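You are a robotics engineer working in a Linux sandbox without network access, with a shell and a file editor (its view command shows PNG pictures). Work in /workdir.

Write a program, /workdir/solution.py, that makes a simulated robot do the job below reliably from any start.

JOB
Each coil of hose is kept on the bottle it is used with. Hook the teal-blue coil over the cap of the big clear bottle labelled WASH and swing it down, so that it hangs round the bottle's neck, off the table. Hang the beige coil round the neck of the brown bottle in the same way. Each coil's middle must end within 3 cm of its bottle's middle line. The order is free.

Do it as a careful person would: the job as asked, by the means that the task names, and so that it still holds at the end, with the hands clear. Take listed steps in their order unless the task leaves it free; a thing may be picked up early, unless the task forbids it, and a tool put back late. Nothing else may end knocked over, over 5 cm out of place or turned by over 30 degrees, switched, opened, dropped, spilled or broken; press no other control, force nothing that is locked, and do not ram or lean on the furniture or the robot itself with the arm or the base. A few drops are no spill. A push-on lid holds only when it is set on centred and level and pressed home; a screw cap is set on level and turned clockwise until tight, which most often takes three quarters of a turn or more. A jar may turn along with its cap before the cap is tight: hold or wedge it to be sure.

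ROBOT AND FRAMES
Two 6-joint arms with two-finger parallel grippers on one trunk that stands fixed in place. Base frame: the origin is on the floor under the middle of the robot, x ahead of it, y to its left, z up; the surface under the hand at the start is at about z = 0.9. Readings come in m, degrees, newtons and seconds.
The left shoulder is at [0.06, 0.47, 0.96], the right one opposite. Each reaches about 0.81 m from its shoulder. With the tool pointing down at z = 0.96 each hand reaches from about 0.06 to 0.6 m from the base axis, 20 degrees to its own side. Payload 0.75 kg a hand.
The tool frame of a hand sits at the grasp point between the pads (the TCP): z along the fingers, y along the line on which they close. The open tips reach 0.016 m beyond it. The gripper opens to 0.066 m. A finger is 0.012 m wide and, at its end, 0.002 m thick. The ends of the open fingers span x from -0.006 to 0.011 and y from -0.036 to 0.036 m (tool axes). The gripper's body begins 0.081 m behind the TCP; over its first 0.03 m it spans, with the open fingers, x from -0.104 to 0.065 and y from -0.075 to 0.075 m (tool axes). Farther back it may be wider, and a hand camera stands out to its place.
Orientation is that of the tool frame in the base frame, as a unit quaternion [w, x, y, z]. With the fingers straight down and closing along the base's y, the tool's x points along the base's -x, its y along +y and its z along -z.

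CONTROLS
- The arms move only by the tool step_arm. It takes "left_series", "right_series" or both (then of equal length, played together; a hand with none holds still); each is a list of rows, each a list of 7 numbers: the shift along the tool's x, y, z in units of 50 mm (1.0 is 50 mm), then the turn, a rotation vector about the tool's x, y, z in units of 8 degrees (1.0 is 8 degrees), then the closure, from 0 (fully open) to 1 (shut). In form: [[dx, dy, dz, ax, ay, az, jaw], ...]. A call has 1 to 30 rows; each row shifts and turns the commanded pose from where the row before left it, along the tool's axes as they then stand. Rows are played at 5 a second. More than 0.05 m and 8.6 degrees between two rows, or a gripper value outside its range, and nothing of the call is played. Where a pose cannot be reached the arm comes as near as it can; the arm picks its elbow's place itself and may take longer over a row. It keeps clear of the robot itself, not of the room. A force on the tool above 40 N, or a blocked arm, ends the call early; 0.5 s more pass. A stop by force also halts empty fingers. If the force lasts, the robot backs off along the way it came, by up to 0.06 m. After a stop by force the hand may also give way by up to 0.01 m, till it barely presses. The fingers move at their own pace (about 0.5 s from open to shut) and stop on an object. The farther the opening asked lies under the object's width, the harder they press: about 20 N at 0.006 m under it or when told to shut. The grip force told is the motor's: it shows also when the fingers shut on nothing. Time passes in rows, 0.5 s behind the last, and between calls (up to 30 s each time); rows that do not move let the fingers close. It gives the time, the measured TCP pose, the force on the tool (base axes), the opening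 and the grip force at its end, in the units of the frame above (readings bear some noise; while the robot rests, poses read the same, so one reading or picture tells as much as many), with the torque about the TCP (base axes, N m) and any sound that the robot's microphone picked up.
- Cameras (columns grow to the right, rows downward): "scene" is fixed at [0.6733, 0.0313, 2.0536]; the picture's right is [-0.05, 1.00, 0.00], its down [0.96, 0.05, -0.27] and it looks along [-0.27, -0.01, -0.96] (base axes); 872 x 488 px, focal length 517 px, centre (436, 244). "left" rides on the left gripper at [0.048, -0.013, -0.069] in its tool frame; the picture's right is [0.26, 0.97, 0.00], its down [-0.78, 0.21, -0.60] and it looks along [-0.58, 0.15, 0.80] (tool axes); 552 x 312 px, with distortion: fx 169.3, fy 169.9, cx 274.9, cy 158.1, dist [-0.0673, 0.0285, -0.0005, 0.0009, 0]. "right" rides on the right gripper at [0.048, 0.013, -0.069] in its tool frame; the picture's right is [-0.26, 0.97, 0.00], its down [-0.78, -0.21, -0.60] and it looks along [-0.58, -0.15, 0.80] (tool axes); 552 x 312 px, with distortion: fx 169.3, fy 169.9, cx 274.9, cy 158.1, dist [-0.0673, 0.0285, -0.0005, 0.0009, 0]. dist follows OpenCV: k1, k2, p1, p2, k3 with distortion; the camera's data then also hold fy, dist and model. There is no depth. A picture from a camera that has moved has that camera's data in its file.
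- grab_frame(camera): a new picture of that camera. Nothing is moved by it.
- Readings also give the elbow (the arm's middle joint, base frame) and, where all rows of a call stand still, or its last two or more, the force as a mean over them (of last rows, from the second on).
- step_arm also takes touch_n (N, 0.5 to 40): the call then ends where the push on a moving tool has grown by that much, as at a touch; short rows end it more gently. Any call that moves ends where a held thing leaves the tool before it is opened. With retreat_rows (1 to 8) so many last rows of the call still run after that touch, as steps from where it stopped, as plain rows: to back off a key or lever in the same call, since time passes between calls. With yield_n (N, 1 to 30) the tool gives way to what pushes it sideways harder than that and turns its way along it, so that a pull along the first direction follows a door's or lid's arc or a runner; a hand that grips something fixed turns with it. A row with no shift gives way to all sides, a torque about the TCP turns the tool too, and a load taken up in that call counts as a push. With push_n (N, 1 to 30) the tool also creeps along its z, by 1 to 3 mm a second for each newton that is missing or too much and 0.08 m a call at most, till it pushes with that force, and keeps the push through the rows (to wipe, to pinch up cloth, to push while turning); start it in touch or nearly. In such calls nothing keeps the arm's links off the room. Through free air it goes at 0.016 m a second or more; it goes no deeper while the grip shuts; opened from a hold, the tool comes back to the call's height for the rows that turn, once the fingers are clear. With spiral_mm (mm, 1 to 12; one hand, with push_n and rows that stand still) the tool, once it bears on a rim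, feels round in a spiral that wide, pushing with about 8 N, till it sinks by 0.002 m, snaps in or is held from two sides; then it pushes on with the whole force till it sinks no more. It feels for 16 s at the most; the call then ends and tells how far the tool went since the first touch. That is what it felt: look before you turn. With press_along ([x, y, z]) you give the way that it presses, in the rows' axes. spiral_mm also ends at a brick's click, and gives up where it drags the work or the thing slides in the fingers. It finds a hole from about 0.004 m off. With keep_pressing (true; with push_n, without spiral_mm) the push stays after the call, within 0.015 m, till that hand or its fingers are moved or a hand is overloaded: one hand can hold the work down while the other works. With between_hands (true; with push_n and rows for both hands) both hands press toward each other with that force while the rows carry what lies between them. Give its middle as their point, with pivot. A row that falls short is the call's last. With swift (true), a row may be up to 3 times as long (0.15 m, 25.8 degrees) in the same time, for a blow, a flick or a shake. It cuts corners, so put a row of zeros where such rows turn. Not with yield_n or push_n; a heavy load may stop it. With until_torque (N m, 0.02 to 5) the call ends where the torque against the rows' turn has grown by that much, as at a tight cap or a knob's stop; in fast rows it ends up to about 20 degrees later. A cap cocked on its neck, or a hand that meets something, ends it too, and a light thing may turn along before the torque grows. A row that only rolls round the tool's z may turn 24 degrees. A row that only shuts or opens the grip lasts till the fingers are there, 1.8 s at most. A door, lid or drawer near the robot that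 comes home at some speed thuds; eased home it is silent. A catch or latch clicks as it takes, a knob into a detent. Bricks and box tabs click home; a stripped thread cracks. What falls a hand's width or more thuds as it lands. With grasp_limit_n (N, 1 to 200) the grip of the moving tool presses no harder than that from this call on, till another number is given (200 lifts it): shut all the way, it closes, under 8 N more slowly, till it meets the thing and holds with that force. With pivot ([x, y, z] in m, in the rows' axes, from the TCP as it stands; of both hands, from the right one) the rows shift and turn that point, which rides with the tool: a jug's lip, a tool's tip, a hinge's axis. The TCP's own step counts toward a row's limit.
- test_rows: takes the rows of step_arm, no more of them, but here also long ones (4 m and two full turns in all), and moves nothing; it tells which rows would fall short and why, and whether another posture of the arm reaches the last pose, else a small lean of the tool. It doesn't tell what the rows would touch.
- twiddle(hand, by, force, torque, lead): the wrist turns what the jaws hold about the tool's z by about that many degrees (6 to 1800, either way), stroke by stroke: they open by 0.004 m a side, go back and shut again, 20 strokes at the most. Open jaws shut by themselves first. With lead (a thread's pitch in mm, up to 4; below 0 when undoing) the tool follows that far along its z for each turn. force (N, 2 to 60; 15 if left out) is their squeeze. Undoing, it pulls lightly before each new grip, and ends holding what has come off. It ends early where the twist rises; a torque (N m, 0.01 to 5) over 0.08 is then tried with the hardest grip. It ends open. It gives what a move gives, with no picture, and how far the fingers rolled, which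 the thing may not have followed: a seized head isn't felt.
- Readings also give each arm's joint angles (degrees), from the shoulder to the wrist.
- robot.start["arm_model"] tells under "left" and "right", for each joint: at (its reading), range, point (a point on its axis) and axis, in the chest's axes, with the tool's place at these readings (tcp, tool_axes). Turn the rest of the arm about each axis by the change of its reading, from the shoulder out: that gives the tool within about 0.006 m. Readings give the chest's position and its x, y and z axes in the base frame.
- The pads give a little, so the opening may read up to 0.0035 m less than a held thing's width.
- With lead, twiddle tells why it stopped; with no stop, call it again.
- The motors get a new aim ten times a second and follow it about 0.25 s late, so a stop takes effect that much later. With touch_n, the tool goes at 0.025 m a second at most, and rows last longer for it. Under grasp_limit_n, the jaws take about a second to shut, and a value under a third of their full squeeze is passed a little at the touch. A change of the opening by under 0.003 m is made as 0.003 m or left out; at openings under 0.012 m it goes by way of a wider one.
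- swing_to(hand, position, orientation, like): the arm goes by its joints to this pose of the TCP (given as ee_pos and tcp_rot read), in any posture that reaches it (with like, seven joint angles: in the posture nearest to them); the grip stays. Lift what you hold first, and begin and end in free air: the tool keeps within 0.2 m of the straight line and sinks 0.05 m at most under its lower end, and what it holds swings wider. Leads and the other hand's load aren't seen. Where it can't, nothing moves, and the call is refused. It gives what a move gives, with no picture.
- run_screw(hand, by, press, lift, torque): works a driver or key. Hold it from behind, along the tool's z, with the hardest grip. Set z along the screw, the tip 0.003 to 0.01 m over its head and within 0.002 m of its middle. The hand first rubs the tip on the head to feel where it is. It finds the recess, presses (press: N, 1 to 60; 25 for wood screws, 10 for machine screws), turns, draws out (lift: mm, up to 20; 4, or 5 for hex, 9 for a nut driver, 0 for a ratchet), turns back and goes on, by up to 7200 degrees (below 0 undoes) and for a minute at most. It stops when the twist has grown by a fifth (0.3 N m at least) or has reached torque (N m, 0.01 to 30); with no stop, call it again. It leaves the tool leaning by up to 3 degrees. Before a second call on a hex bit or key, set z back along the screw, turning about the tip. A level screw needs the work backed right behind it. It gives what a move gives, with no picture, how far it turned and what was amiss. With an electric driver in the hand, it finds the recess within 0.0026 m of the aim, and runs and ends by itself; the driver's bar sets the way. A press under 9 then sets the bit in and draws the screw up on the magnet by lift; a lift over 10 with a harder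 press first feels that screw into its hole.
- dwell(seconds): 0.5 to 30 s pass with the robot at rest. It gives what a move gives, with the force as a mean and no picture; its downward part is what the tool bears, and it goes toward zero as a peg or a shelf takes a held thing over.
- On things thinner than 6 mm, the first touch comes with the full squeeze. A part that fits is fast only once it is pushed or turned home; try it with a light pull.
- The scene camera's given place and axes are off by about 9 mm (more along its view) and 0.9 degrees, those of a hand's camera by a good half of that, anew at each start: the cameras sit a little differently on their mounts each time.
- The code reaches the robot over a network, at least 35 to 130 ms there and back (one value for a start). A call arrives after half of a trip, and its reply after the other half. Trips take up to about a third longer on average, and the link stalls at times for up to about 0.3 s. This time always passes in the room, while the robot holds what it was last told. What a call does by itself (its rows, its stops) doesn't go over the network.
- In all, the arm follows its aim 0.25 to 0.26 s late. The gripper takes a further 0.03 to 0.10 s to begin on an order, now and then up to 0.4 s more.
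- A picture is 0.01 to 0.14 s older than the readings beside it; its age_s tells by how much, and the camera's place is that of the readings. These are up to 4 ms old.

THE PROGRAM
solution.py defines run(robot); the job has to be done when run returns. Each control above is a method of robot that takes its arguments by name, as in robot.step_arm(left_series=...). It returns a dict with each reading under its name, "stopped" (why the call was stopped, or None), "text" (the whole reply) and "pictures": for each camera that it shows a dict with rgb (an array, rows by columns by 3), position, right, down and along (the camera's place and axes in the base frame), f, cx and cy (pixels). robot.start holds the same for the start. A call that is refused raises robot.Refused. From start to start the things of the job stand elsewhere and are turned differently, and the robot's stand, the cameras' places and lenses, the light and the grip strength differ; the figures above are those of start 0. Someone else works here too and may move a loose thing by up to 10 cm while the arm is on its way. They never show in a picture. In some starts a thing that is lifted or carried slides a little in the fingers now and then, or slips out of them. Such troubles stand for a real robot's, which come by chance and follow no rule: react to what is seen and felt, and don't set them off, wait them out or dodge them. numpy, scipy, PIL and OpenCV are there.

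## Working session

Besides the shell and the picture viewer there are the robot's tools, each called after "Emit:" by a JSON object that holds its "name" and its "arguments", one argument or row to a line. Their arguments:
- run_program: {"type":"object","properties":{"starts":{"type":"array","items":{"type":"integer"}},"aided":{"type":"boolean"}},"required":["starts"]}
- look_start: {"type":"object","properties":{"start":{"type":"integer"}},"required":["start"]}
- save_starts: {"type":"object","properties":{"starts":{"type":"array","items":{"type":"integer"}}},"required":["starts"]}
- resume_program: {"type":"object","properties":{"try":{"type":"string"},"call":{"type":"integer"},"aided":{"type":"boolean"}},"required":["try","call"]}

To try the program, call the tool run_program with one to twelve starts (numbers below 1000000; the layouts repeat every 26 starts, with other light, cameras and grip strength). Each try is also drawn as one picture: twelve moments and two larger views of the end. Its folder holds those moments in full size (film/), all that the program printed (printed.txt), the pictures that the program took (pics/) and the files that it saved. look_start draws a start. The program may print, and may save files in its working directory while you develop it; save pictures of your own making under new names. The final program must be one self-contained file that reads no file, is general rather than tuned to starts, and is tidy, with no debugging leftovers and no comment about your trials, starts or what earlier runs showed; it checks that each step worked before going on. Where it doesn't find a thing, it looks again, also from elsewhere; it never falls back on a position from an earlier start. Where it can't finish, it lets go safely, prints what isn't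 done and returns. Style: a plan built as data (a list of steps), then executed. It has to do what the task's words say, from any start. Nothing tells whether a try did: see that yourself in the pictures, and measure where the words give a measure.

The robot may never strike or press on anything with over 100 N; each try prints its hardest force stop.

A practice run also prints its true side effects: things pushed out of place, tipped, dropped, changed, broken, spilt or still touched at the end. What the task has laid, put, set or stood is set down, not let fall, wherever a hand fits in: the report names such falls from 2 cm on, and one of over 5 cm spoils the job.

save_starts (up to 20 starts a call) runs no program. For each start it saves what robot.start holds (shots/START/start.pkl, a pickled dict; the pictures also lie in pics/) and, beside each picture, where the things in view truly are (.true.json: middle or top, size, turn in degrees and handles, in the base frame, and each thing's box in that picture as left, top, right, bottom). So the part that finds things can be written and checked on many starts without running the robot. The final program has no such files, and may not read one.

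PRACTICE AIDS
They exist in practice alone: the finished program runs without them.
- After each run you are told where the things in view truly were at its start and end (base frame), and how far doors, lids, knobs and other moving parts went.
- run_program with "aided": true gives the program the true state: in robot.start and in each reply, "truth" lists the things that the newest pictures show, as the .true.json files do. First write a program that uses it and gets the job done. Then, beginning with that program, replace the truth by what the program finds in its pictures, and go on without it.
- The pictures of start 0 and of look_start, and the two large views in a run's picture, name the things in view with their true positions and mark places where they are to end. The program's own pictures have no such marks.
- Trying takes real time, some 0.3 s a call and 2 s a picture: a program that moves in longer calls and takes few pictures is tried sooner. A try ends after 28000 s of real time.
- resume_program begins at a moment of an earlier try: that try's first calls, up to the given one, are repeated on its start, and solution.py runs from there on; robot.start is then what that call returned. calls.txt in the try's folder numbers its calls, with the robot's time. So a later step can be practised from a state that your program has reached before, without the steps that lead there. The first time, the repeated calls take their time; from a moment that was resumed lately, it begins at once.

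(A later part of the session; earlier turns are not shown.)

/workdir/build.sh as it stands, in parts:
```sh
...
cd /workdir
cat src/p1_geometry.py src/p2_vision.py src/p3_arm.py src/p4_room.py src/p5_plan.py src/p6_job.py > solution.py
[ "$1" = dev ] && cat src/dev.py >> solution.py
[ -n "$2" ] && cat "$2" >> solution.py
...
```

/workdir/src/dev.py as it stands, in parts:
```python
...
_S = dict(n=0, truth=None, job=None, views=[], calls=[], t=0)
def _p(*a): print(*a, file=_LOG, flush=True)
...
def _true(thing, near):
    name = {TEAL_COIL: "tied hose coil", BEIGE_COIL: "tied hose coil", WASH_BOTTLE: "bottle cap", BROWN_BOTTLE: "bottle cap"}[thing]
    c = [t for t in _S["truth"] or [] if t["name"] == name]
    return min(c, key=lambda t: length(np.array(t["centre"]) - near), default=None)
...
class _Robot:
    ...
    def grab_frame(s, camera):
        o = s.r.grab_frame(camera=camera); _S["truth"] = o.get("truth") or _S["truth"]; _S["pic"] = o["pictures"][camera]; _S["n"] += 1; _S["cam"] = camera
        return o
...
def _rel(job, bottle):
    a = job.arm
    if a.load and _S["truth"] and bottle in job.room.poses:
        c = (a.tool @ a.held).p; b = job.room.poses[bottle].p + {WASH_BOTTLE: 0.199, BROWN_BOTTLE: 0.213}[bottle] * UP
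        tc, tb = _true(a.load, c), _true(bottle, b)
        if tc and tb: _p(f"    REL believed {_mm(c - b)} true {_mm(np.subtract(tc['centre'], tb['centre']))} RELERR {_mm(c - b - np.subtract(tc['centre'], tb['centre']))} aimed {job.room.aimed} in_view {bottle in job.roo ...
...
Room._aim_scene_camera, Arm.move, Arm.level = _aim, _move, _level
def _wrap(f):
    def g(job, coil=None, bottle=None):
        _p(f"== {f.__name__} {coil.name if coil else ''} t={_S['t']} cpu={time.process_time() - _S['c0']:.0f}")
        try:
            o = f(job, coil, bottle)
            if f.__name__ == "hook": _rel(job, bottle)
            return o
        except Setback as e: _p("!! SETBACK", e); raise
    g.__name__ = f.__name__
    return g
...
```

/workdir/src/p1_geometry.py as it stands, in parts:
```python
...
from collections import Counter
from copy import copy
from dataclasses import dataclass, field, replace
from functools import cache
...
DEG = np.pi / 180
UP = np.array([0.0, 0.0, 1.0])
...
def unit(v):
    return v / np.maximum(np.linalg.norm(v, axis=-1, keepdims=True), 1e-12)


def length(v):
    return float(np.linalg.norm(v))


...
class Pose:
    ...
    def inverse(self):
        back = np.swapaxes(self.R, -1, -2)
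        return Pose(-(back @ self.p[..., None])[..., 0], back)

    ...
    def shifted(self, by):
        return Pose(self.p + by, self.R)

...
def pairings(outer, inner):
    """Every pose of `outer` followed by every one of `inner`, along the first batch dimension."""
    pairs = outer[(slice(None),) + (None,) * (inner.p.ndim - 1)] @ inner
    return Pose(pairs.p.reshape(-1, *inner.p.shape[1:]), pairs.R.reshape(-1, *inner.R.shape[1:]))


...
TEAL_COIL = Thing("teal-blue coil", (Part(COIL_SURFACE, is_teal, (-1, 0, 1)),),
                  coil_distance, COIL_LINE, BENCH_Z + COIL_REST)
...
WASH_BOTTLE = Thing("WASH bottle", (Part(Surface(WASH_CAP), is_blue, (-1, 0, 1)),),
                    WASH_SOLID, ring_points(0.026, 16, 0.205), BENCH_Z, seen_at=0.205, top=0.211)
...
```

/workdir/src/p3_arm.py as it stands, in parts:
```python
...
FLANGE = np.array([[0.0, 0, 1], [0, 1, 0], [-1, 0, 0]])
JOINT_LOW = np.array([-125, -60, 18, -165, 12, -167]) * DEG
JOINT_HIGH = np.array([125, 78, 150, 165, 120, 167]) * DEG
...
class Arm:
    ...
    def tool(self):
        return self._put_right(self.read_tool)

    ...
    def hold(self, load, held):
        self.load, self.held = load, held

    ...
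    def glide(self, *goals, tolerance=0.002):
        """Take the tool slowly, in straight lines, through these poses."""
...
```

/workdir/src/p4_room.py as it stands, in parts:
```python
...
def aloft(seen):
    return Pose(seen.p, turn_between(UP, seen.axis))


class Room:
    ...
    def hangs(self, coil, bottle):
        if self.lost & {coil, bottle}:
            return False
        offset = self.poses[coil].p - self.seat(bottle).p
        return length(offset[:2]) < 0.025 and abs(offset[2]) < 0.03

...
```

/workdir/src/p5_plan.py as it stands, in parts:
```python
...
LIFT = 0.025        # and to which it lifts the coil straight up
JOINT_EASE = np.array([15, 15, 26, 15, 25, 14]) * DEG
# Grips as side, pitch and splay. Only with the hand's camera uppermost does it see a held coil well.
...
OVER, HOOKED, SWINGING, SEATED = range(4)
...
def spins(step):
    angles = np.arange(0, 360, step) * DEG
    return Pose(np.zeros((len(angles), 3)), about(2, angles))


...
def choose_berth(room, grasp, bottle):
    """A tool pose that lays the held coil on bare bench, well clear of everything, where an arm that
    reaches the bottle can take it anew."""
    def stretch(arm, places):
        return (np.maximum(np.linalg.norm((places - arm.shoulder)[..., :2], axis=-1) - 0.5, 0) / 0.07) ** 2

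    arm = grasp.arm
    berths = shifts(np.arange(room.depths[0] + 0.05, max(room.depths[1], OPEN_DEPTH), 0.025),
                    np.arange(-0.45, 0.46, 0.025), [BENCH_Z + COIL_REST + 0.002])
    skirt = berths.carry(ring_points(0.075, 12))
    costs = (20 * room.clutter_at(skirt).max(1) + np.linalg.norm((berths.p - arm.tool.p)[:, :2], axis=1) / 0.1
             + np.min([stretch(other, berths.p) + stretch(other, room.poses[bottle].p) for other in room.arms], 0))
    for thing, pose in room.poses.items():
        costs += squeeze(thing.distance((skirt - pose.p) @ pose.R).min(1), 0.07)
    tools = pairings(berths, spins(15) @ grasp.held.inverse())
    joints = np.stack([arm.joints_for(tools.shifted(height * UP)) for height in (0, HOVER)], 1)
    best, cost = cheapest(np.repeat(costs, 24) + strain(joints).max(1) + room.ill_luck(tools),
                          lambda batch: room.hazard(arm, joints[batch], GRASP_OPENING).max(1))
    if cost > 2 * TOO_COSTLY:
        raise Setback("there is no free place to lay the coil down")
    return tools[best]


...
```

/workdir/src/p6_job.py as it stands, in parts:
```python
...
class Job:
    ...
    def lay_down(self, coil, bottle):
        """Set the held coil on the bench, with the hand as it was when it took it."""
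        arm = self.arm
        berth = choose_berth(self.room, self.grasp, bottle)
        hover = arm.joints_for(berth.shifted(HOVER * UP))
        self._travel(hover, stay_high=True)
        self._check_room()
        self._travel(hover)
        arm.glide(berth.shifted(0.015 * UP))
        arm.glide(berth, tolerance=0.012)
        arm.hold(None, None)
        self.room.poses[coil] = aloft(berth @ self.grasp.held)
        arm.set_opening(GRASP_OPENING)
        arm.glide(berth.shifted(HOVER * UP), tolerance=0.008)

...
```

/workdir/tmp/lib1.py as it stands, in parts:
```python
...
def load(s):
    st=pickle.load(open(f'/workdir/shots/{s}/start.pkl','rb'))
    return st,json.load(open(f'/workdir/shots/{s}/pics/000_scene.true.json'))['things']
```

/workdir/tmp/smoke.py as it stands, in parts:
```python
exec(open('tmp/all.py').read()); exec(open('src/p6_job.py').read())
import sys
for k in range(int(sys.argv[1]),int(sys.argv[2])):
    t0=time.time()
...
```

View /workdir/runs/010_start11/film.png

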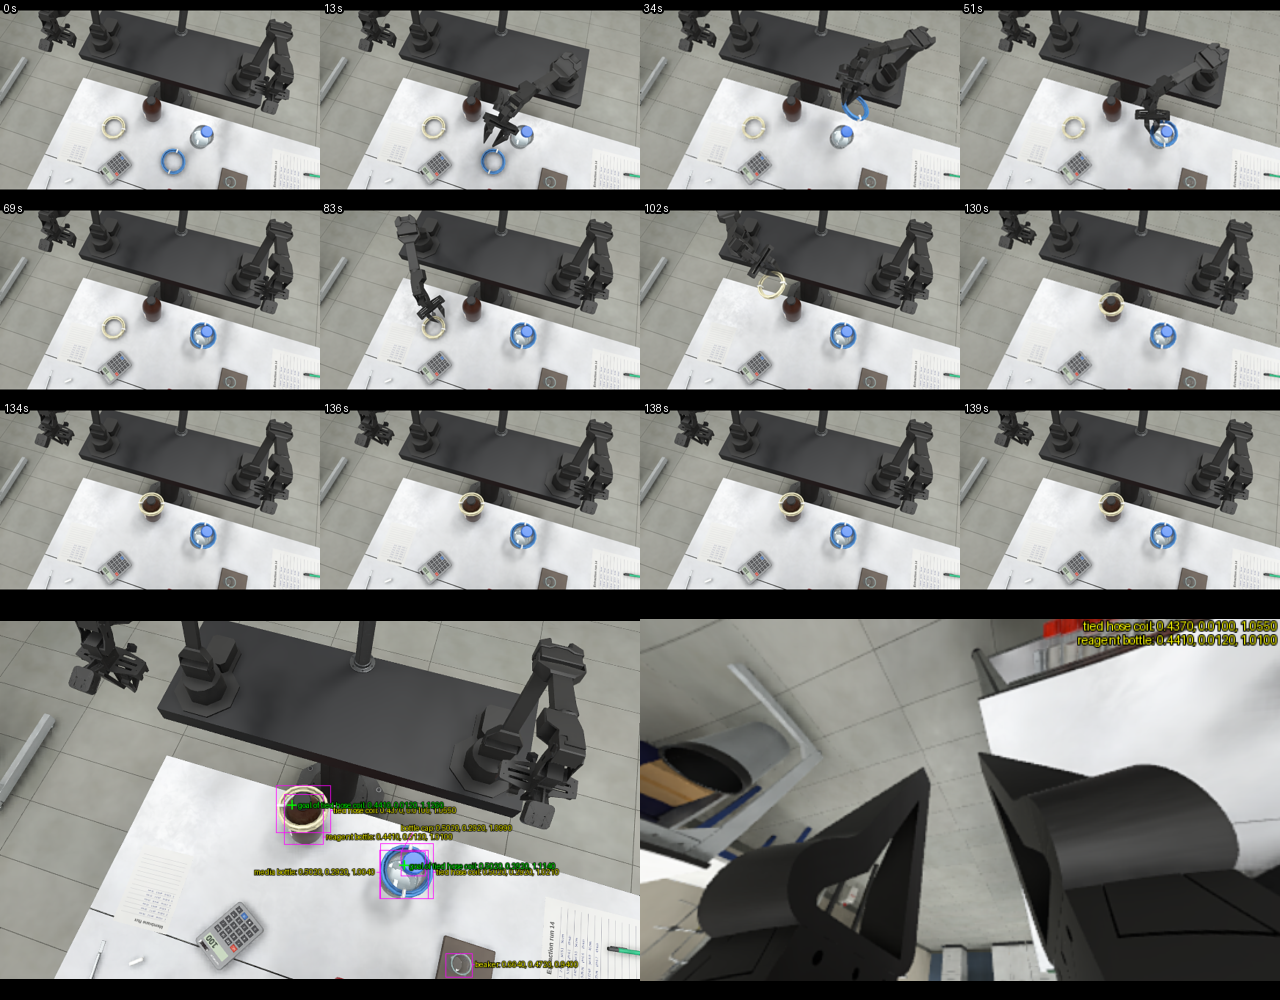

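```bash
cd /workdir && cat > tmp/rest.py <<'E'
import pickle,sys,glob,numpy as np
for run in sys.argv[1:]:
    V=pickle.load(open(f'{run}/dev.pkl','rb'))['views']; last=None
    print(run)
    seen={}
    for v in V:
        if v['cam']!='scene' or not v['truth']: continue
        B=[t for t in v['truth'] if t['name'] in('media bottle','reagent bottle')]
        for t in v['truth']:
            if 'coil' in t['name'] and 0.95<t['centre'][2]<1.08:
                b=min(B,key=lambda b:np.linalg.norm(np.subtract(b['centre'],t['centre'])[:2]))
                d=np.round(np.subtract(t['centre'],b['centre'])[:2]*1000)
                s=f"{b['name']} d={d} |{np.hypot(*d):.0f}| z={t['centre'][2]} tilt={t['tilt']}"
                if seen.get(b['name'])!=s: print('   ',v['t'],s); seen[b['name']]=s
E
python tmp/rest.py runs/010_* runs/009_start{0,2,4,17}; grep -v "move miss" runs/010_start0/dev.txt | cut -c1-230 | sed -n 8,110p
```

```text
runs/010_start0
    202.1 media bottle d=[-8. -5.] |9| z=1.05 tilt=17
    265.8 reagent bottle d=[ 6. -1.] |6| z=1.055 tilt=16
runs/010_start1
    66.0 media bottle d=[-14.   2.] |14| z=1.046 tilt=29
    124.5 reagent bottle d=[-8. -1.] |8| z=1.056 tilt=22
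runs/010_start11
    68.6 media bottle d=[0. 0.] |0| z=1.021 tilt=3
    130.5 reagent bottle d=[-4. -2.] |4| z=1.055 tilt=10
runs/010_start3
    71.6 media bottle d=[-6. -5.] |8| z=1.051 tilt=15
    141.8 reagent bottle d=[-1. -7.] |7| z=1.054 tilt=18
runs/009_start0
    39.3 media bottle d=[318. 126.] |342| z=0.982 tilt=20
    87.5 media bottle d=[ 1. 15.] |15| z=1.046 tilt=30
    110.0 media bottle d=[ 2. 12.] |12| z=1.046 tilt=27
    117.2 media bottle d=[ 3. 12.] |12| z=1.046 tilt=27
    127.6 media bottle d=[ 4. 10.] |11| z=1.044 tilt=26
    167.0 reagent bottle d=[ 139. -109.] |177| z=0.963 tilt=1
    197.3 reagent bottle d=[-1.  6.] |6| z=1.054 tilt=16
runs/009_start2
    34.3 media bottle d=[321.  50.] |325| z=0.965 tilt=1
    69.0 media bottle d=[-5. -7.] |9| z=1.043 tilt=24
    103.8 reagent bottle d=[157. -79.] |176| z=0.965 tilt=2
    151.3 reagent bottle d=[-3.  7.] |8| z=1.054 tilt=19
runs/009_start4
    48.8 media bottle d=[259. 156.] |302| z=0.963 tilt=1
    108.9 media bottle d=[3. 8.] |9| z=1.045 tilt=20
    145.9 reagent bottle d=[146. -15.] |147| z=0.963 tilt=0
    185.1 reagent bottle d=[-5.  1.] |5| z=1.054 tilt=15
runs/009_start17
    53.6 media bottle d=[175. -55.] |183| z=0.964 tilt=1
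    107.2 media bottle d=[ 6. -2.] |6| z=1.038 tilt=17
    145.0 reagent bottle d=[159.   0.] |159| z=0.967 tilt=1
    196.1 reagent bottle d=[-2.  6.] |6| z=1.054 tilt=18
== park  t=0 cpu=1
      call right t=4.6 rows=15 p=[0.299, -0.097, 1.1665] F=18 gap=0.066 
      call right t=5.5 rows=2 p=[0.3, -0.0959, 1.1682] F=5 gap=0.066 
    pic2 right WASH bottle: score 0.98 (sup 0.98 shown 1.00 n 50) at [0.369, -0.054, 1.091] lean 1.8 ERR [-1.4, -13.6, -7.9] truetilt 0
    pic3 scene aim by WASH bottle: True score 1.00 (sup 1.00 shown 1.00 n 32) turn [-1.95 -0.31  0.65]
== approach teal-blue coil t=5.5 cpu=1
    grasp left side-1 pitch-48 splay10 a-157 cost11.1 hangs False
== park  t=5.5 cpu=1
      call right t=9.8 rows=15 p=[0.2995, -0.4701, 1.1621] F=14 gap=0.066 
      call left t=11.2 rows=3 p=[0.3, 0.4699, 1.158] F=3 gap=0.0399 
      call left t=16.4 rows=19 p=[0.5987, 0.0823, 1.1672] F=30 gap=0.0399 
      call left t=17.4 rows=2 p=[0.6027, 0.0863, 1.1686] F=29 gap=0.0399 
      call left t=18.4 rows=2 p=[0.599, 0.0833, 1.17] F=25 gap=0.0399 
      call left t=19.4 rows=2 p=[0.5975, 0.0849, 1.1764] F=12 gap=0.0399 
      call left t=23.0 rows=11 p=[0.6478, 0.0447, 0.9884] F=33 gap=0.0399 
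      call left t=24.0 rows=2 p=[0.6395, 0.0388, 0.9718] F=18 gap=0.0399 
      call left t=25.0 rows=2 p=[0.6437, 0.0432, 0.9742] F=20 gap=0.0399 
    pic5 left teal-blue coil: score 0.62 (sup 0.83 shown 0.55 n 171) at [0.695, 0.08, 0.91] lean 1.4 ERR [3.2, 3.7, -3.3] truetilt 0
      level -> skew [-0.6  0.8  0.9] lift 2.0
    pic6 scene aim by teal-blue coil: True score 0.66 (sup 0.82 shown 0.65 n 72) turn [ 0.91 -0.    0.02]
== take teal-blue coil t=25.0 cpu=3
      call left t=27.2 rows=7 p=[0.6442, 0.0535, 0.9606] F=34 gap=0.0399 ['stops so far: 1, the hardest at 40 N', 'stopped in row 6 (left hand): the force on the tool passed its limit at 40 N (the readings are from after the stop)
!! SETBACK the left arm ended its move early: stopped in row 6 (left hand): the force on the tool passed its limit at 40 N (the readings are from after the stop); the commanded pose is now the measured one
== back_off teal-blue coil t=27.2 cpu=3
      call left t=29.4 rows=15 p=[0.642, 0.0525, 0.9715] F=35 gap=0.0399 ['stops so far: 2, the hardest at 40 N', 'stopped in row 5 (left hand): the force on the tool passed its limit at 40 N (the readings are from after the stop)
!! SETBACK the left arm ended its move early: stopped in row 5 (left hand): the force on the tool passed its limit at 40 N (the readings are from after the stop); the commanded pose is now the measured one
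== back_off teal-blue coil t=29.4 cpu=4
      call left t=33.6 rows=14 p=[0.6308, 0.06, 1.1682] F=11 gap=0.0399 ['stops so far: 2, the hardest at 40 N']
      call left t=34.8 rows=3 p=[0.6248, 0.0649, 1.1852] F=38 gap=0.0399 ['stops so far: 2, the hardest at 40 N']
== park teal-blue coil t=34.8 cpu=5
      call left t=40.0 rows=21 p=[0.2939, 0.4718, 1.1578] F=16 gap=0.0399 ['stops so far: 2, the hardest at 40 N']
      call left t=41.0 rows=2 p=[0.2987, 0.4696, 1.1578] F=16 gap=0.0399 ['stops so far: 2, the hardest at 40 N']
== find teal-blue coil t=41.0 cpu=5
== gauge teal-blue coil t=41.0 cpu=5
== approach teal-blue coil t=41.0 cpu=5
    grasp left side+1 pitch-48 splay10 a+97 cost8.8 hangs False
      call left t=42.5 rows=3 p=[0.2991, 0.4694, 1.1585] F=16 gap=0.0399 ['stops so far: 2, the hardest at 40 N']
      call left t=47.2 rows=17 p=[0.6435, 0.1623, 1.1662] F=28 gap=0.0399 ['stops so far: 2, the hardest at 40 N']
      call left t=48.2 rows=2 p=[0.6471, 0.1686, 1.1663] F=27 gap=0.0399 ['stops so far: 2, the hardest at 40 N']
      call left t=49.2 rows=2 p=[0.6461, 0.169, 1.1644] F=33 gap=0.0399 ['stops so far: 2, the hardest at 40 N']
      call left t=50.2 rows=2 p=[0.6444, 0.1667, 1.168] F=10 gap=0.0399 ['stops so far: 2, the hardest at 40 N']
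      call left t=53.6 rows=10 p=[0.688, 0.1358, 0.9872] F=30 gap=0.0399 ['stops so far: 2, the hardest at 40 N']
      call left t=54.6 rows=2 p=[0.6893, 0.1382, 0.9703] F=15 gap=0.0399 ['stops so far: 2, the hardest at 40 N']
    pic9 left teal-blue coil: score 0.60 (sup 0.88 shown 0.47 n 152) at [0.695, 0.088, 0.909] lean 1.3 ERR [3.3, 12.1, -4.1] truetilt 0
      level -> skew [0.2 0.2 0.2] lift 5.0
    pic10 scene aim by teal-blue coil: True score 0.67 (sup 0.81 shown 0.68 n 74) turn [ 0.29 -0.    0.01]
== take teal-blue coil t=54.6 cpu=7
      call left t=56.3 rows=4 p=[0.6901, 0.1461, 0.9519] F=10 gap=0.0399 ['stops so far: 2, the hardest at 40 N']
      call left t=57.3 rows=2 p=[0.6872, 0.1421, 0.9482] F=8 gap=0.0399 ['stops so far: 2, the hardest at 40 N']
      call left t=58.3 rows=2 p=[0.6876, 0.1427, 0.9478] F=16 gap=0.0399 ['stops so far: 2, the hardest at 40 N']
    pic11 left teal-blue coil: score 0.52 (sup 0.70 shown 0.56 n 139) at [0.697, 0.088, 0.914] lean 0.8 ERR [5.1, 12.3, 0.6] truetilt 0
      level -> skew [ 0.2 -0.6  0.4] lift 4.4
    pic12 scene aim by teal-blue coil: True score 0.68 (sup 0.83 shown 0.67 n 76) turn [ 0.08 -0.08 -0.  ]
      call left t=60.4 rows=4 p=[0.6923, 0.1483, 0.9302] F=10 gap=0.0399 ['stops so far: 2, the hardest at 40 N']
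      call left t=61.6 rows=3 p=[0.6884, 0.1423, 0.9266] F=4 gap=0.0399 ['stops so far: 2, the hardest at 40 N']
      call left t=62.9 rows=3 p=[0.691, 0.1479, 0.9258] F=4 gap=0.0399 ['stops so far: 2, the hardest at 40 N']
      call left t=64.0 rows=3 p=[0.6899, 0.1438, 0.9273] F=22 gap=0.0399 ['stops so far: 2, the hardest at 40 N']
      call left t=65.5 rows=4 p=[0.6898, 0.1455, 0.9214] F=15 gap=0.0399 ['stops so far: 2, the hardest at 40 N']
      call left t=66.5 rows=2 p=[0.6902, 0.1459, 0.9199] F=32 gap=0.0399 ['stops so far: 2, the hardest at 40 N']
      call left t=67.9 rows=3 p=[0.691, 0.1455, 0.9209] F=24 gap=0.0168 ['stops so far: 2, the hardest at 40 N']
== lift teal-blue coil t=67.9 cpu=7
      call left t=69.7 rows=6 p=[0.6899, 0.1456, 0.9316] F=13 gap=0.0168 ['stops so far: 2, the hardest at 40 N']
      call left t=70.9 rows=3 p=[0.6923, 0.1471, 0.9424] F=23 gap=0.0165 ['stops so far: 2, the hardest at 40 N']
!! SETBACK the teal-blue coil has to be laid in a better place and taken anew
== back_off teal-blue coil t=70.9 cpu=7
      call left t=75.4 rows=16 p=[0.6402, 0.1513, 1.1734] F=10 gap=0.0165 ['stops so far: 2, the hardest at 40 N']
== lay_down teal-blue coil t=75.4 cpu=8
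      call left t=79.6 rows=13 p=[0.4824, 0.2076, 1.1738] F=22 gap=0.0158 ['stops so far: 2, the hardest at 40 N']
      call left t=80.7 rows=2 p=[0.483, 0.2069, 1.1721] F=6 gap=0.0158 ['stops so far: 2, the hardest at 40 N']
      call left t=81.7 rows=2 p=[0.4853, 0.2058, 1.1667] F=21 gap=0.0158 ['stops so far: 2, the hardest at 40 N']
    pic13 scene aim by teal-blue coil: True score 0.74 (sup 0.97 shown 0.57 n 78) turn [-0.62  0.06  0.17]
      call left t=85.3 rows=11 p=[0.4745, 0.2156, 0.9744] F=7 gap=0.0158 ['stops so far: 2, the hardest at 40 N']
      call left t=86.3 rows=2 p=[0.4739, 0.2186, 0.9701] F=7 gap=0.0158 ['stops so far: 2, the hardest at 40 N']
      call left t=87.9 rows=5 p=[0.4727, 0.216, 0.9396] F=10 gap=0.0155 ['stops so far: 2, the hardest at 40 N']
      call left t=88.9 rows=2 p=[0.4725, 0.2171, 0.9348] F=7 gap=0.0155 ['stops so far: 2, the hardest at 40 N']
      call left t=90.1 rows=3 p=[0.474, 0.2168, 0.9348] F=22 gap=0.0155 ['stops so far: 2, the hardest at 40 N']
      call left t=91.3 rows=3 p=[0.4744, 0.2163, 0.9343] F=34 gap=0.0155 ['stops so far: 2, the hardest at 40 N']
      call left t=92.7 rows=3 p=[0.4746, 0.2158, 0.9341] F=1 gap=0.0155 ['stops so far: 3, the hardest at 41 N', 'stopped in row 3 (left hand): the force on the tool passed its limit at 41 N (the readings are from after the stop);
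!! SETBACK the left arm ended its move early: stopped in row 3 (left hand): the force on the tool passed its limit at 41 N (the readings are from after the stop); the commanded pose is now the measured one
== back_off teal-blue coil t=92.7 cpu=10
      call left t=97.2 rows=16 p=[0.479, 0.214, 1.1805] F=7 gap=0.0155 ['stops so far: 3, the hardest at 41 N']
== lay_down teal-blue coil t=97.2 cpu=11
      call left t=99.8 rows=7 p=[0.4588, 0.1762, 1.1932] F=23 gap=0.0155 ['stops so far: 3, the hardest at 41 N']
      call left t=100.8 rows=2 p=[0.4649, 0.178, 1.19] F=22 gap=0.0155 ['stops so far: 3, the hardest at 41 N']
    pic14 scene aim by teal-blue coil: True score 0.77 (sup 0.96 shown 0.65 n 87) turn [ 0.1   0.04 -0.02]
      call left t=104.5 rows=11 p=[0.4675, 0.1728, 0.97] F=3 gap=0.0145 ['stops so far: 3, the hardest at 41 N']
      call left t=106.1 rows=5 p=[0.4707, 0.1773, 0.9396] F=9 gap=0.0145 ['stops so far: 3, the hardest at 41 N']
      call left t=107.1 rows=2 p=[0.4706, 0.1767, 0.9372] F=17 gap=0.0145 ['stops so far: 3, the hardest at 41 N']
      call left t=108.0 rows=2 p=[0.469, 0.1752, 0.9373] F=20 gap=0.0145 ['stops so far: 3, the hardest at 41 N']
      call left t=109.5 rows=4 p=[0.4695, 0.1753, 0.9371] F=28 gap=0.0145 ['stops so far: 3, the hardest at 41 N']
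      call left t=110.7 rows=3 p=[0.4699, 0.1751, 0.9369] F=36 gap=0.0149 ['stops so far: 3, the hardest at 41 N']
      call left t=112.2 rows=3 p=[0.4697, 0.1744, 0.9315] F=5 gap=0.0145 ['stops so far: 4, the hardest at 41 N', 'stopped in row 3 (left hand): the force on the tool passed its limit at 40 N (the readings are from after the stop)
!! SETBACK the left arm ended its move early: stopped in row 3 (left hand): the force on the tool passed its limit at 40 N (the readings are from after the stop); the commanded pose is now the measured one
== back_off teal-blue coil t=112.2 cpu=12
      call left t=116.7 rows=16 p=[0.4627, 0.174, 1.1782] F=11 gap=0.0142 ['stops so far: 4, the hardest at 41 N']
== lay_down teal-blue coil t=116.7 cpu=13
      call left t=123.5 rows=26 p=[0.4303, 0.22, 1.1713] F=13 gap=0.0142 ['stops so far: 4, the hardest at 41 N']
      call left t=124.5 rows=2 p=[0.4349, 0.2263, 1.1691] F=9 gap=0.0142 ['stops so far: 4, the hardest at 41 N']
    pic15 scene aim by teal-blue coil: True score 0.78 (sup 0.95 shown 0.67 n 92) turn [ 0.34 -0.8  -0.21]
      call left t=128.1 rows=11 p=[0.4278, 0.2266, 0.9726] F=7 gap=0.0142 ['stops so far: 4, the hardest at 41 N']
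      call left t=129.9 rows=6 p=[0.4281, 0.2292, 0.9416] F=11 gap=0.0145 ['stops so far: 4, the hardest at 41 N']
      call left t=130.9 rows=2 p=[0.4272, 0.2284, 0.9349] F=8 gap=0.0145 ['stops so far: 4, the hardest at 41 N']
      call left t=132.1 rows=3 p=[0.4269, 0.2267, 0.9263] F=16 gap=0.0145 ['stops so far: 4, the hardest at 41 N']
```

```bash
cd /workdir && grep "move miss" runs/010_start0/dev.txt | cut -c1-200 | sed -n 1,22p; grep -v "move miss\|call " runs/010_start0/dev.txt | cut -c1-230 | sed -n 44,130p
```

```text
     move miss [0.2, 1.9, -2.8] q [60. 18. 52. -5. 90.  3.]
     move miss [-1.1, -0.5, 3.8] q [ -0.  -8.  79.   1. 109.  -0.]
     move miss [-0.8, -0.6, -0.1] q [-31.  40.  35. -21.  44.  33.]
     move miss [0.9, 2.1, 0.7] q [-32.  66.  19. -19.  49.  38.]
     move miss [1.3, -5.6, -11.0] q [-31.  65.  24. -21.  47.  41.]
     move miss [15.2, -14.1, -215.3] q [-32.  63.  26. -21.  45.  40.]
     move miss [-0.7, -0.2, -1.3] q [-32.  46.  28. -22.  37.  39.]
     move miss [-1.3, -0.4, -0.1] q [  0.  -8.  80.  -0. 109.  -0.]
     move miss [-0.1, -1.7, -2.9] q [-30.  39.  39.  13.  41. -38.]
     move miss [0.9, 0.1, -1.3] q [-33.  61.  30.  26.  44. -49.]
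     move miss [-1.0, -1.0, -0.7] q [-33.  62.  34.  27.  42. -51.]
     move miss [-0.3, -1.5, -1.8] q [-32.  63.  34.  28.  40. -52.]
     move miss [-0.0, 0.6, 0.8] q [-32.  63.  36.  28.  39. -52.]
     move miss [1.3, 1.6, -3.5] q [-32.  63.  32.  27.  42. -49.]
     move miss [-1.1, 2.4, 0.8] q [-33.  40.  36.  19.  43. -29.]
     move miss [-0.2, 0.3, -0.7] q [-20.  16.  66. -35.  63.  50.]
     move miss [1.1, 1.0, -1.1] q [-16.  24.  93. -56.  49.  91.]
     move miss [-0.3, -0.5, -1.4] q [-16.  27.  96. -60.  47.  98.]
     move miss [1.8, -1.8, 12.9] q [-17.  27.  97. -63.  45. 101.]
     move miss [3.7, 2.5, -6.3] q [-14.  11.  78. -59.  57.  77.]
     move miss [1.4, 0.9, 0.7] q [-16.  24.  57. -57.  80.  85.]
     move miss [-1.4, -2.7, -1.2] q [-20.  45.  58. -46.  88. 107.]
== back_off teal-blue coil t=112.2 cpu=12
== lay_down teal-blue coil t=116.7 cpu=13
    pic15 scene aim by teal-blue coil: True score 0.78 (sup 0.95 shown 0.67 n 92) turn [ 0.34 -0.8  -0.21]
== park teal-blue coil t=135.9 cpu=15
== find teal-blue coil t=142.0 cpu=15
    pic16 scene teal-blue coil: score 0.94 (sup 0.94 shown 1.00 n 114) at [0.445, 0.161, 0.915] lean 0.1 ERR [17.4, 6.1, 1.9] truetilt 0
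== gauge teal-blue coil t=142.0 cpu=15
== approach teal-blue coil t=142.0 cpu=15
    grasp left side+1 pitch+32 splay0 a+133 cost0.5 hangs True
    pic18 left teal-blue coil: score 0.81 (sup 0.93 shown 0.77 n 213) at [0.429, 0.155, 0.924] lean 2.1 ERR [0.5, -0.3, 11.2] truetilt 0
      level -> skew [ 1.2 -2.4  1. ] lift -7.1
    pic19 scene aim by teal-blue coil: True score 0.76 (sup 0.95 shown 0.64 n 74) turn [-0.3   0.7   0.14]
== take teal-blue coil t=150.4 cpu=17
    pic20 left teal-blue coil: score 0.76 (sup 0.90 shown 0.70 n 195) at [0.431, 0.155, 0.914] lean 0.2 ERR [2.6, 0.3, 0.7] truetilt 0
      level -> skew [ 1.3 -2.6  1. ] lift -7.8
    pic21 scene aim by teal-blue coil: True score 0.79 (sup 0.96 shown 0.67 n 78) turn [ 0.01 -0.03 -0.01]
== lift teal-blue coil t=161.7 cpu=17
    pic22 in hand: score 0.63 (sup 0.92 shown 0.46 n 144) at [0.432, 0.155, 0.939] lean 0.6 ERR [2.3, -0.5, -0.1] truetilt 0 change [-0.9, -0.8, -1.5] [-0.5  0.2  0.8] pinch [55.8, -0.0, 0.7]
    pic23 scene aim by teal-blue coil: True score 0.77 (sup 0.97 shown 0.62 n 78) turn [-0.03  0.01  0.01]
== carry teal-blue coil t=164.7 cpu=17
    swing cost 3.3 tilt 20 up [0.17 0.3 ] off 8
    pic24 in hand: score 0.65 (sup 0.90 shown 0.52 n 162) at [0.359, 0.044, 1.206] lean 26.9 ERR [2.1, 3.1, -5.8] truetilt 29 change [1.4, 0.8, 4.3] [ 6.6 -3.  -3.3] pinch [55.1, -0.0, 0.9]
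    pic25 scene aim by teal-blue coil: True score 0.83 (sup 0.97 shown 0.73 n 103) turn [ 0.17 -0.16 -0.07]
    REL believed [-15.3, 83.0, 107.2] true [-13.0, 81.0, 113.0] RELERR [-2.3, 2.0, -5.8] aimed True in_view True
== poise teal-blue coil t=169.8 cpu=18
    swing cost 3.2 tilt 20 up [0.17 0.3 ] off 8
    pic26 in hand: score 0.65 (sup 0.89 shown 0.53 n 159) at [0.365, -0.04, 1.161] lean 19.6 ERR [2.3, 4.7, -8.4] truetilt 22 change [-0.2, 0.0, 0.3] [-0.5  0.3  0.1] pinch [55.1, -0.0, 1.5]
    pic27 scene aim by teal-blue coil: True score 0.75 (sup 0.91 shown 0.67 n 84) turn [ 0.14 -0.01 -0.05]
    REL believed [-9.2, -3.8, 61.6] true [-7.0, -5.0, 70.0] RELERR [-2.2, 1.2, -8.4] aimed True in_view True
== hook teal-blue coil t=172.8 cpu=19
    pic28 in hand: score 0.60 (sup 0.86 shown 0.49 n 145) at [0.368, -0.037, 1.101] lean 21.9 ERR [2.6, 5.0, -8.4] truetilt 24 change [1.4, 0.3, -0.7] [ 3.2  2.  -0.9] pinch [54.8, -0.0, 2.2]
    REL believed [-6.9, -0.5, 1.6] true [-5.0, -2.0, 10.0] RELERR [-1.9, 1.5, -8.4] aimed True in_view True
== swing_down teal-blue coil t=181.6 cpu=19
== let_go teal-blue coil t=187.4 cpu=19
== park teal-blue coil t=194.6 cpu=19
== verify teal-blue coil t=202.1 cpu=19
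== find teal-blue coil t=202.1 cpu=19
== find beige coil t=202.1 cpu=20
== gauge beige coil t=202.1 cpu=20
== approach beige coil t=202.1 cpu=20
    grasp right side+1 pitch+24 splay0 a-66 cost0.4 hangs True
== park  t=202.1 cpu=20
    pic32 right beige coil: score 0.79 (sup 0.93 shown 0.72 n 173) at [0.531, -0.318, 0.913] lean 2.8 ERR [-4.1, 1.4, -0.5] truetilt 0
      level -> skew [-1.7  2.1 -0.7] lift 2.7
    pic33 scene aim by beige coil: True score 0.80 (sup 0.94 shown 0.72 n 83) turn [-0.08  0.54 -0.15]
== take beige coil t=217.9 cpu=22
    pic34 right beige coil: score 0.79 (sup 0.91 shown 0.76 n 201) at [0.533, -0.317, 0.913] lean 0.6 ERR [-1.8, 1.5, 0.0] truetilt 0
      level -> skew [-2.2  2.3 -1. ] lift 3.2
    pic35 scene aim by beige coil: True score 0.77 (sup 0.93 shown 0.69 n 79) turn [ 0.01  0.01 -0.  ]
== lift beige coil t=231.0 cpu=22
    pic36 in hand: score 0.45 (sup 0.57 shown 0.62 n 116) at [0.531, -0.318, 0.935] lean 7.1 ERR [-0.4, 2.2, -1.9] truetilt 2 change [-1.3, -3.5, -0.5] [-5.4  3.8  0.4] pinch [58.3, -0.0, 5.4]
    pic37 scene aim by beige coil: True score 0.76 (sup 0.94 shown 0.66 n 78) turn [ 0.06 -0.08  0.02]
== carry beige coil t=232.4 cpu=22
    swing cost 1.6 tilt 20 up [0.34 0.  ] off 8
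    pic38 in hand: score 0.63 (sup 0.80 shown 0.62 n 160) at [0.403, -0.292, 1.228] lean 27.8 ERR [-0.7, -0.7, -4.3] truetilt 27 change [-0.1, 1.0, 0.3] [ 8.5 -0.9  0.7] pinch [57.3, -0.0, 4.8]
    pic39 scene aim by beige coil: True score 0.73 (sup 0.89 shown 0.67 n 80) turn [-0.09 -0.19  0.1 ]
    REL believed [3.2, -84.0, 114.7] true [6.0, -81.0, 119.0] RELERR [-2.8, -3.0, -4.3] aimed True in_view True
== poise beige coil t=237.2 cpu=23
    swing cost 1.5 tilt 20 up [0.34 0.  ] off 8
    pic40 in hand: score 0.72 (sup 0.91 shown 0.62 n 190) at [0.408, -0.207, 1.174] lean 20.4 ERR [0.0, -5.5, -2.4] truetilt 22 change [0.2, 0.7, -1.3] [-0.6 -0.7  0.2] pinch [56.8, -0.0, 2.8]
    pic41 scene aim by beige coil: True score 0.66 (sup 0.95 shown 0.49 n 63) turn [-0.4   0.06  0.1 ]
    pic41 scene brown bottle: score 0.30 (sup 0.88 shown 0.24 n 14) NOT FOUND
    REL believed [9.1, 8.2, 60.6] true [10.0, 8.0, 63.0] RELERR [-0.9, 0.2, -2.4] aimed True in_view False
== hook beige coil t=240.7 cpu=23
    pic42 in hand: score 0.61 (sup 0.77 shown 0.63 n 161) at [0.407, -0.216, 1.102] lean 20.2 ERR [-0.1, -4.8, -1.8] truetilt 22 change [0.4, -0.2, -0.2] [-1.1  0.2 -0.4] pinch [57.0, -0.0, 2.6]
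    REL believed [8.0, -0.2, -10.8] true [9.0, -1.0, -9.0] RELERR [-1.0, 0.8, -1.8] aimed True in_view False
== swing_down beige coil t=248.9 cpu=24
== let_go beige coil t=254.6 cpu=24
== park beige coil t=260.6 cpu=24
== verify beige coil t=265.8 cpu=24
== find beige coil t=265.8 cpu=24
== verify teal-blue coil t=265.8 cpu=24
== find teal-blue coil t=265.8 cpu=24
== verify beige coil t=265.8 cpu=25
== find beige coil t=265.8 cpu=25
```

View /workdir/runs/010_start0/film.png

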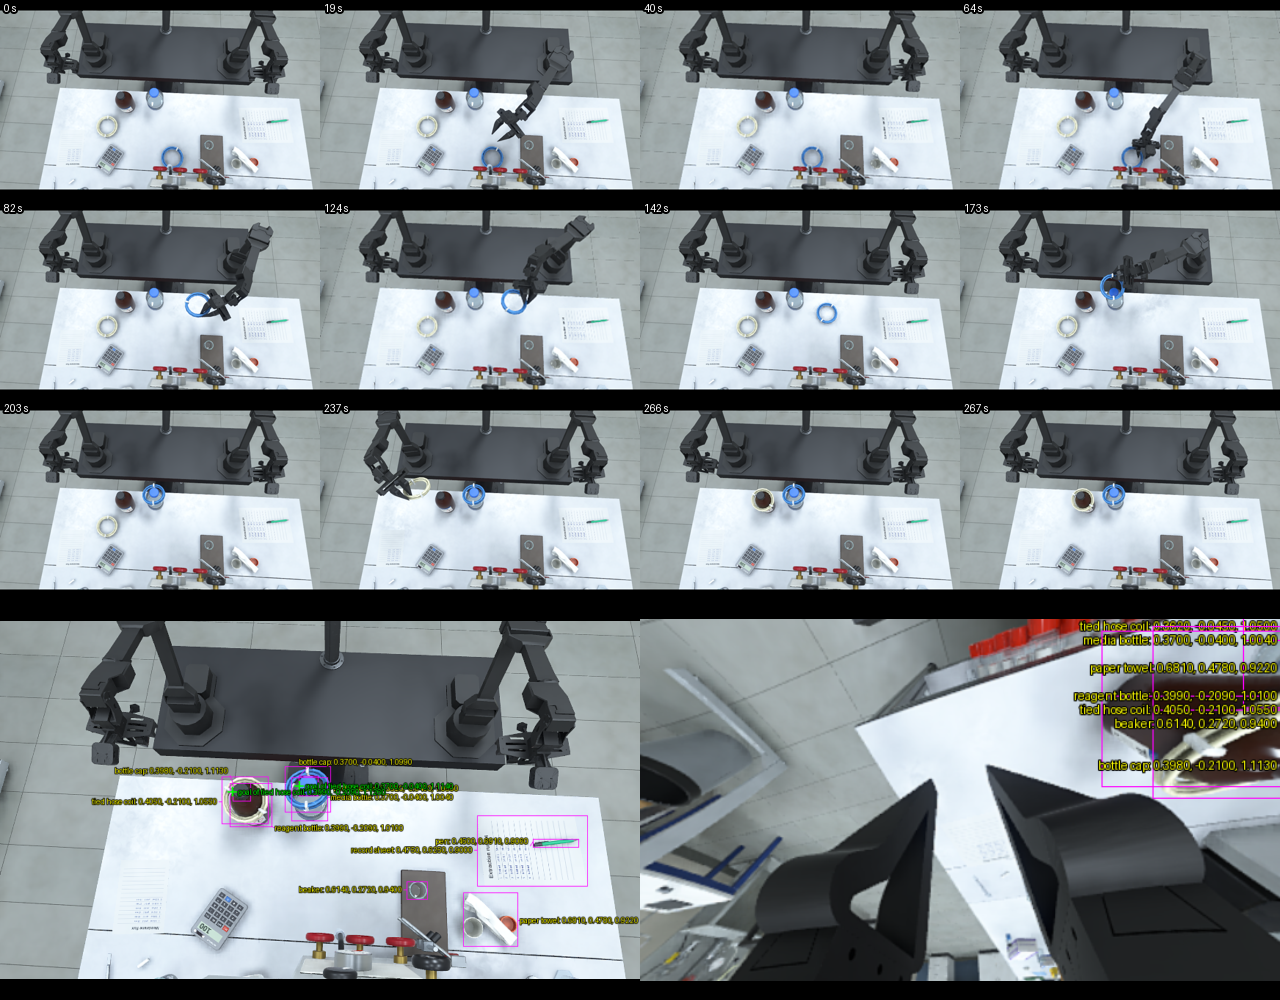

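```bash
cd /workdir && python - <<'E'
import re
def sub(f,a,b):
    s=open(f).read(); assert s.count(a)==1,(f,a,s.count(a)); open(f,'w').write(s.replace(a,b))
sub('src/p3_arm.py','JOINT_LOW = np.array([-125, -60, 18,','JOINT_LOW = np.array([-125, -60, 24,')
sub('src/p5_plan.py','np.array([15, 15, 26, 15, 25, 14])','np.array([15, 15, 22, 15, 25, 14])')
sub('src/p4_room.py','return length(offset[:2]) < 0.025 and abs(offset[2]) < 0.03','return length(offset[:2]) < 0.025 and -0.045 < offset[2] < 0.024')
sub('src/p5_plan.py','tools = pairings(berths, spins(15) @ grasp.held.inverse())','tools = pairings(berths, spins(15) @ grasp.tool)')
sub('src/p6_job.py','''        arm.glide(berth.shifted(0.015 * UP))
        arm.glide(berth, tolerance=0.012)
        arm.hold(None, None)
        self.room.poses[coil] = aloft(berth @ self.grasp.held)
''','''        arm.glide(berth.shifted(0.02 * UP), tolerance=0.006)
        with suppress(Setback):
            arm.glide(berth, tolerance=np.inf)
        arm.hold(None, None)
        self.room.poses[coil] = aloft(berth @ self.grasp.tool.inverse())
''')
sub('src/p1_geometry.py','from copy import copy\n','from contextlib import suppress\nfrom copy import copy\n')
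sub('src/dev.py','''            if f.__name__ == "hook": _rel(job, bottle)
''','''            if f.__name__ == "hook": _rel(job, bottle)
            if f.__name__ in ("swing_down", "let_go") and SNAP: _snap(job, bottle, f.__name__)
''')
sub('src/dev.py','def _wrap(f):','''SNAP = True
def _snap(job, bottle, tag):
    job.room.robot.grab_frame(camera="scene"); b = job.room.poses[bottle].p; tc = _true(TEAL_COIL, b + 0.15 * UP)
    tb = [t for t in _S["truth"] or [] if t["name"] == ("media bottle" if bottle is WASH_BOTTLE else "reagent bottle")]
    if tc and tb:
        sw = job.swing[SEATED]; ex = unit(sw.R[:, 0] * [1, 1, 0]); d = np.subtract(tc["centre"], tb[0]["centre"])
        _p(f"    SNAP {tag} {bottle.name} along {d @ ex * 1000:.0f} aside {d @ np.cross(UP, ex) * 1000:.0f} z {tc['centre'][2] * 1000 - 900:.0f} tilt {tc['tilt']} | plan {sw.p @ ex * 1000:.0f} z {sw.p[2] * 1000:.0f} tilt {sw.lean / DEG:.0f} | bottle {tb[0]['centre']}")
def _wrap(f):''')
E
sed -i 's/for k in range(int(sys.argv\[1\]),int(sys.argv\[2\]))/for k in map(int,sys.argv[1:])/' tmp/smoke.py; (python tmp/smoke.py 0 1 17 > tmp/s1.txt 2>&1 &  python tmp/smoke.py 15 23 24 > tmp/s2.txt 2>&1; wait); cat tmp/s1.txt tmp/s2.txt; ./build.sh dev
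```

```text
 0 lost=[] err=23 22 26 23 | gauge right [ 51.  21.  45.  10. 102.  -1.] | left side+1 pitch+39 splay20 a-172 cost9.9 hangs=False berth [0.421 0.457 0.934] then left side-1 pitch+32 splay0 a-113 cost0.5 hangs=True | right side+1 pitch+24 splay0 a-66 cost0.4 hangs=True swing 1.9 12s
 1 lost=[] err=5 6 10 7 | gauge left [-50.  19.  46.   2.  94.  -3.] | left side+1 pitch+39 splay0 a-147 cost1.3 hangs=True swing 2.4 | right side-1 pitch+24 splay0 a-174 cost0.4 hangs=True swing 3.0 11s
17 lost=[] err=16 18 19 21 | gauge left [-58.  19.  50.   5.  90.  -2.] | right side+1 pitch+32 splay0 a-97 cost1.0 hangs=True swing 3.6 | right side-1 pitch+32 splay0 a-153 cost0.9 hangs=True swing 2.3 10s
15 lost=[] err=10 10 11 11 | gauge left [-52.  23.  44.   2.  92.  -3.] | left side+1 pitch+32 splay0 a-157 cost1.3 hangs=True swing 3.3 | right side+1 pitch+32 splay0 a+23 cost0.6 hangs=True swing 3.2 11s
23 lost=[] err=8 11 14 12 | gauge left [-49.   6.  66.   2.  87.  -4.] | left side+1 pitch+39 splay0 a-147 cost1.0 hangs=True swing 1.9 | right side-1 pitch+32 splay0 a-143 cost0.7 hangs=True swing 3.8 11s
24 lost=[] err=30 30 39 35 | gauge left [-42.  15.  51.  -1.  93.   0.] | left side+1 pitch+39 splay0 a-167 cost1.6 hangs=True swing 2.2 | right side-1 pitch+32 splay0 a+157 cost0.7 hangs=True swing 3.1 11s
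1532 solution.py
```

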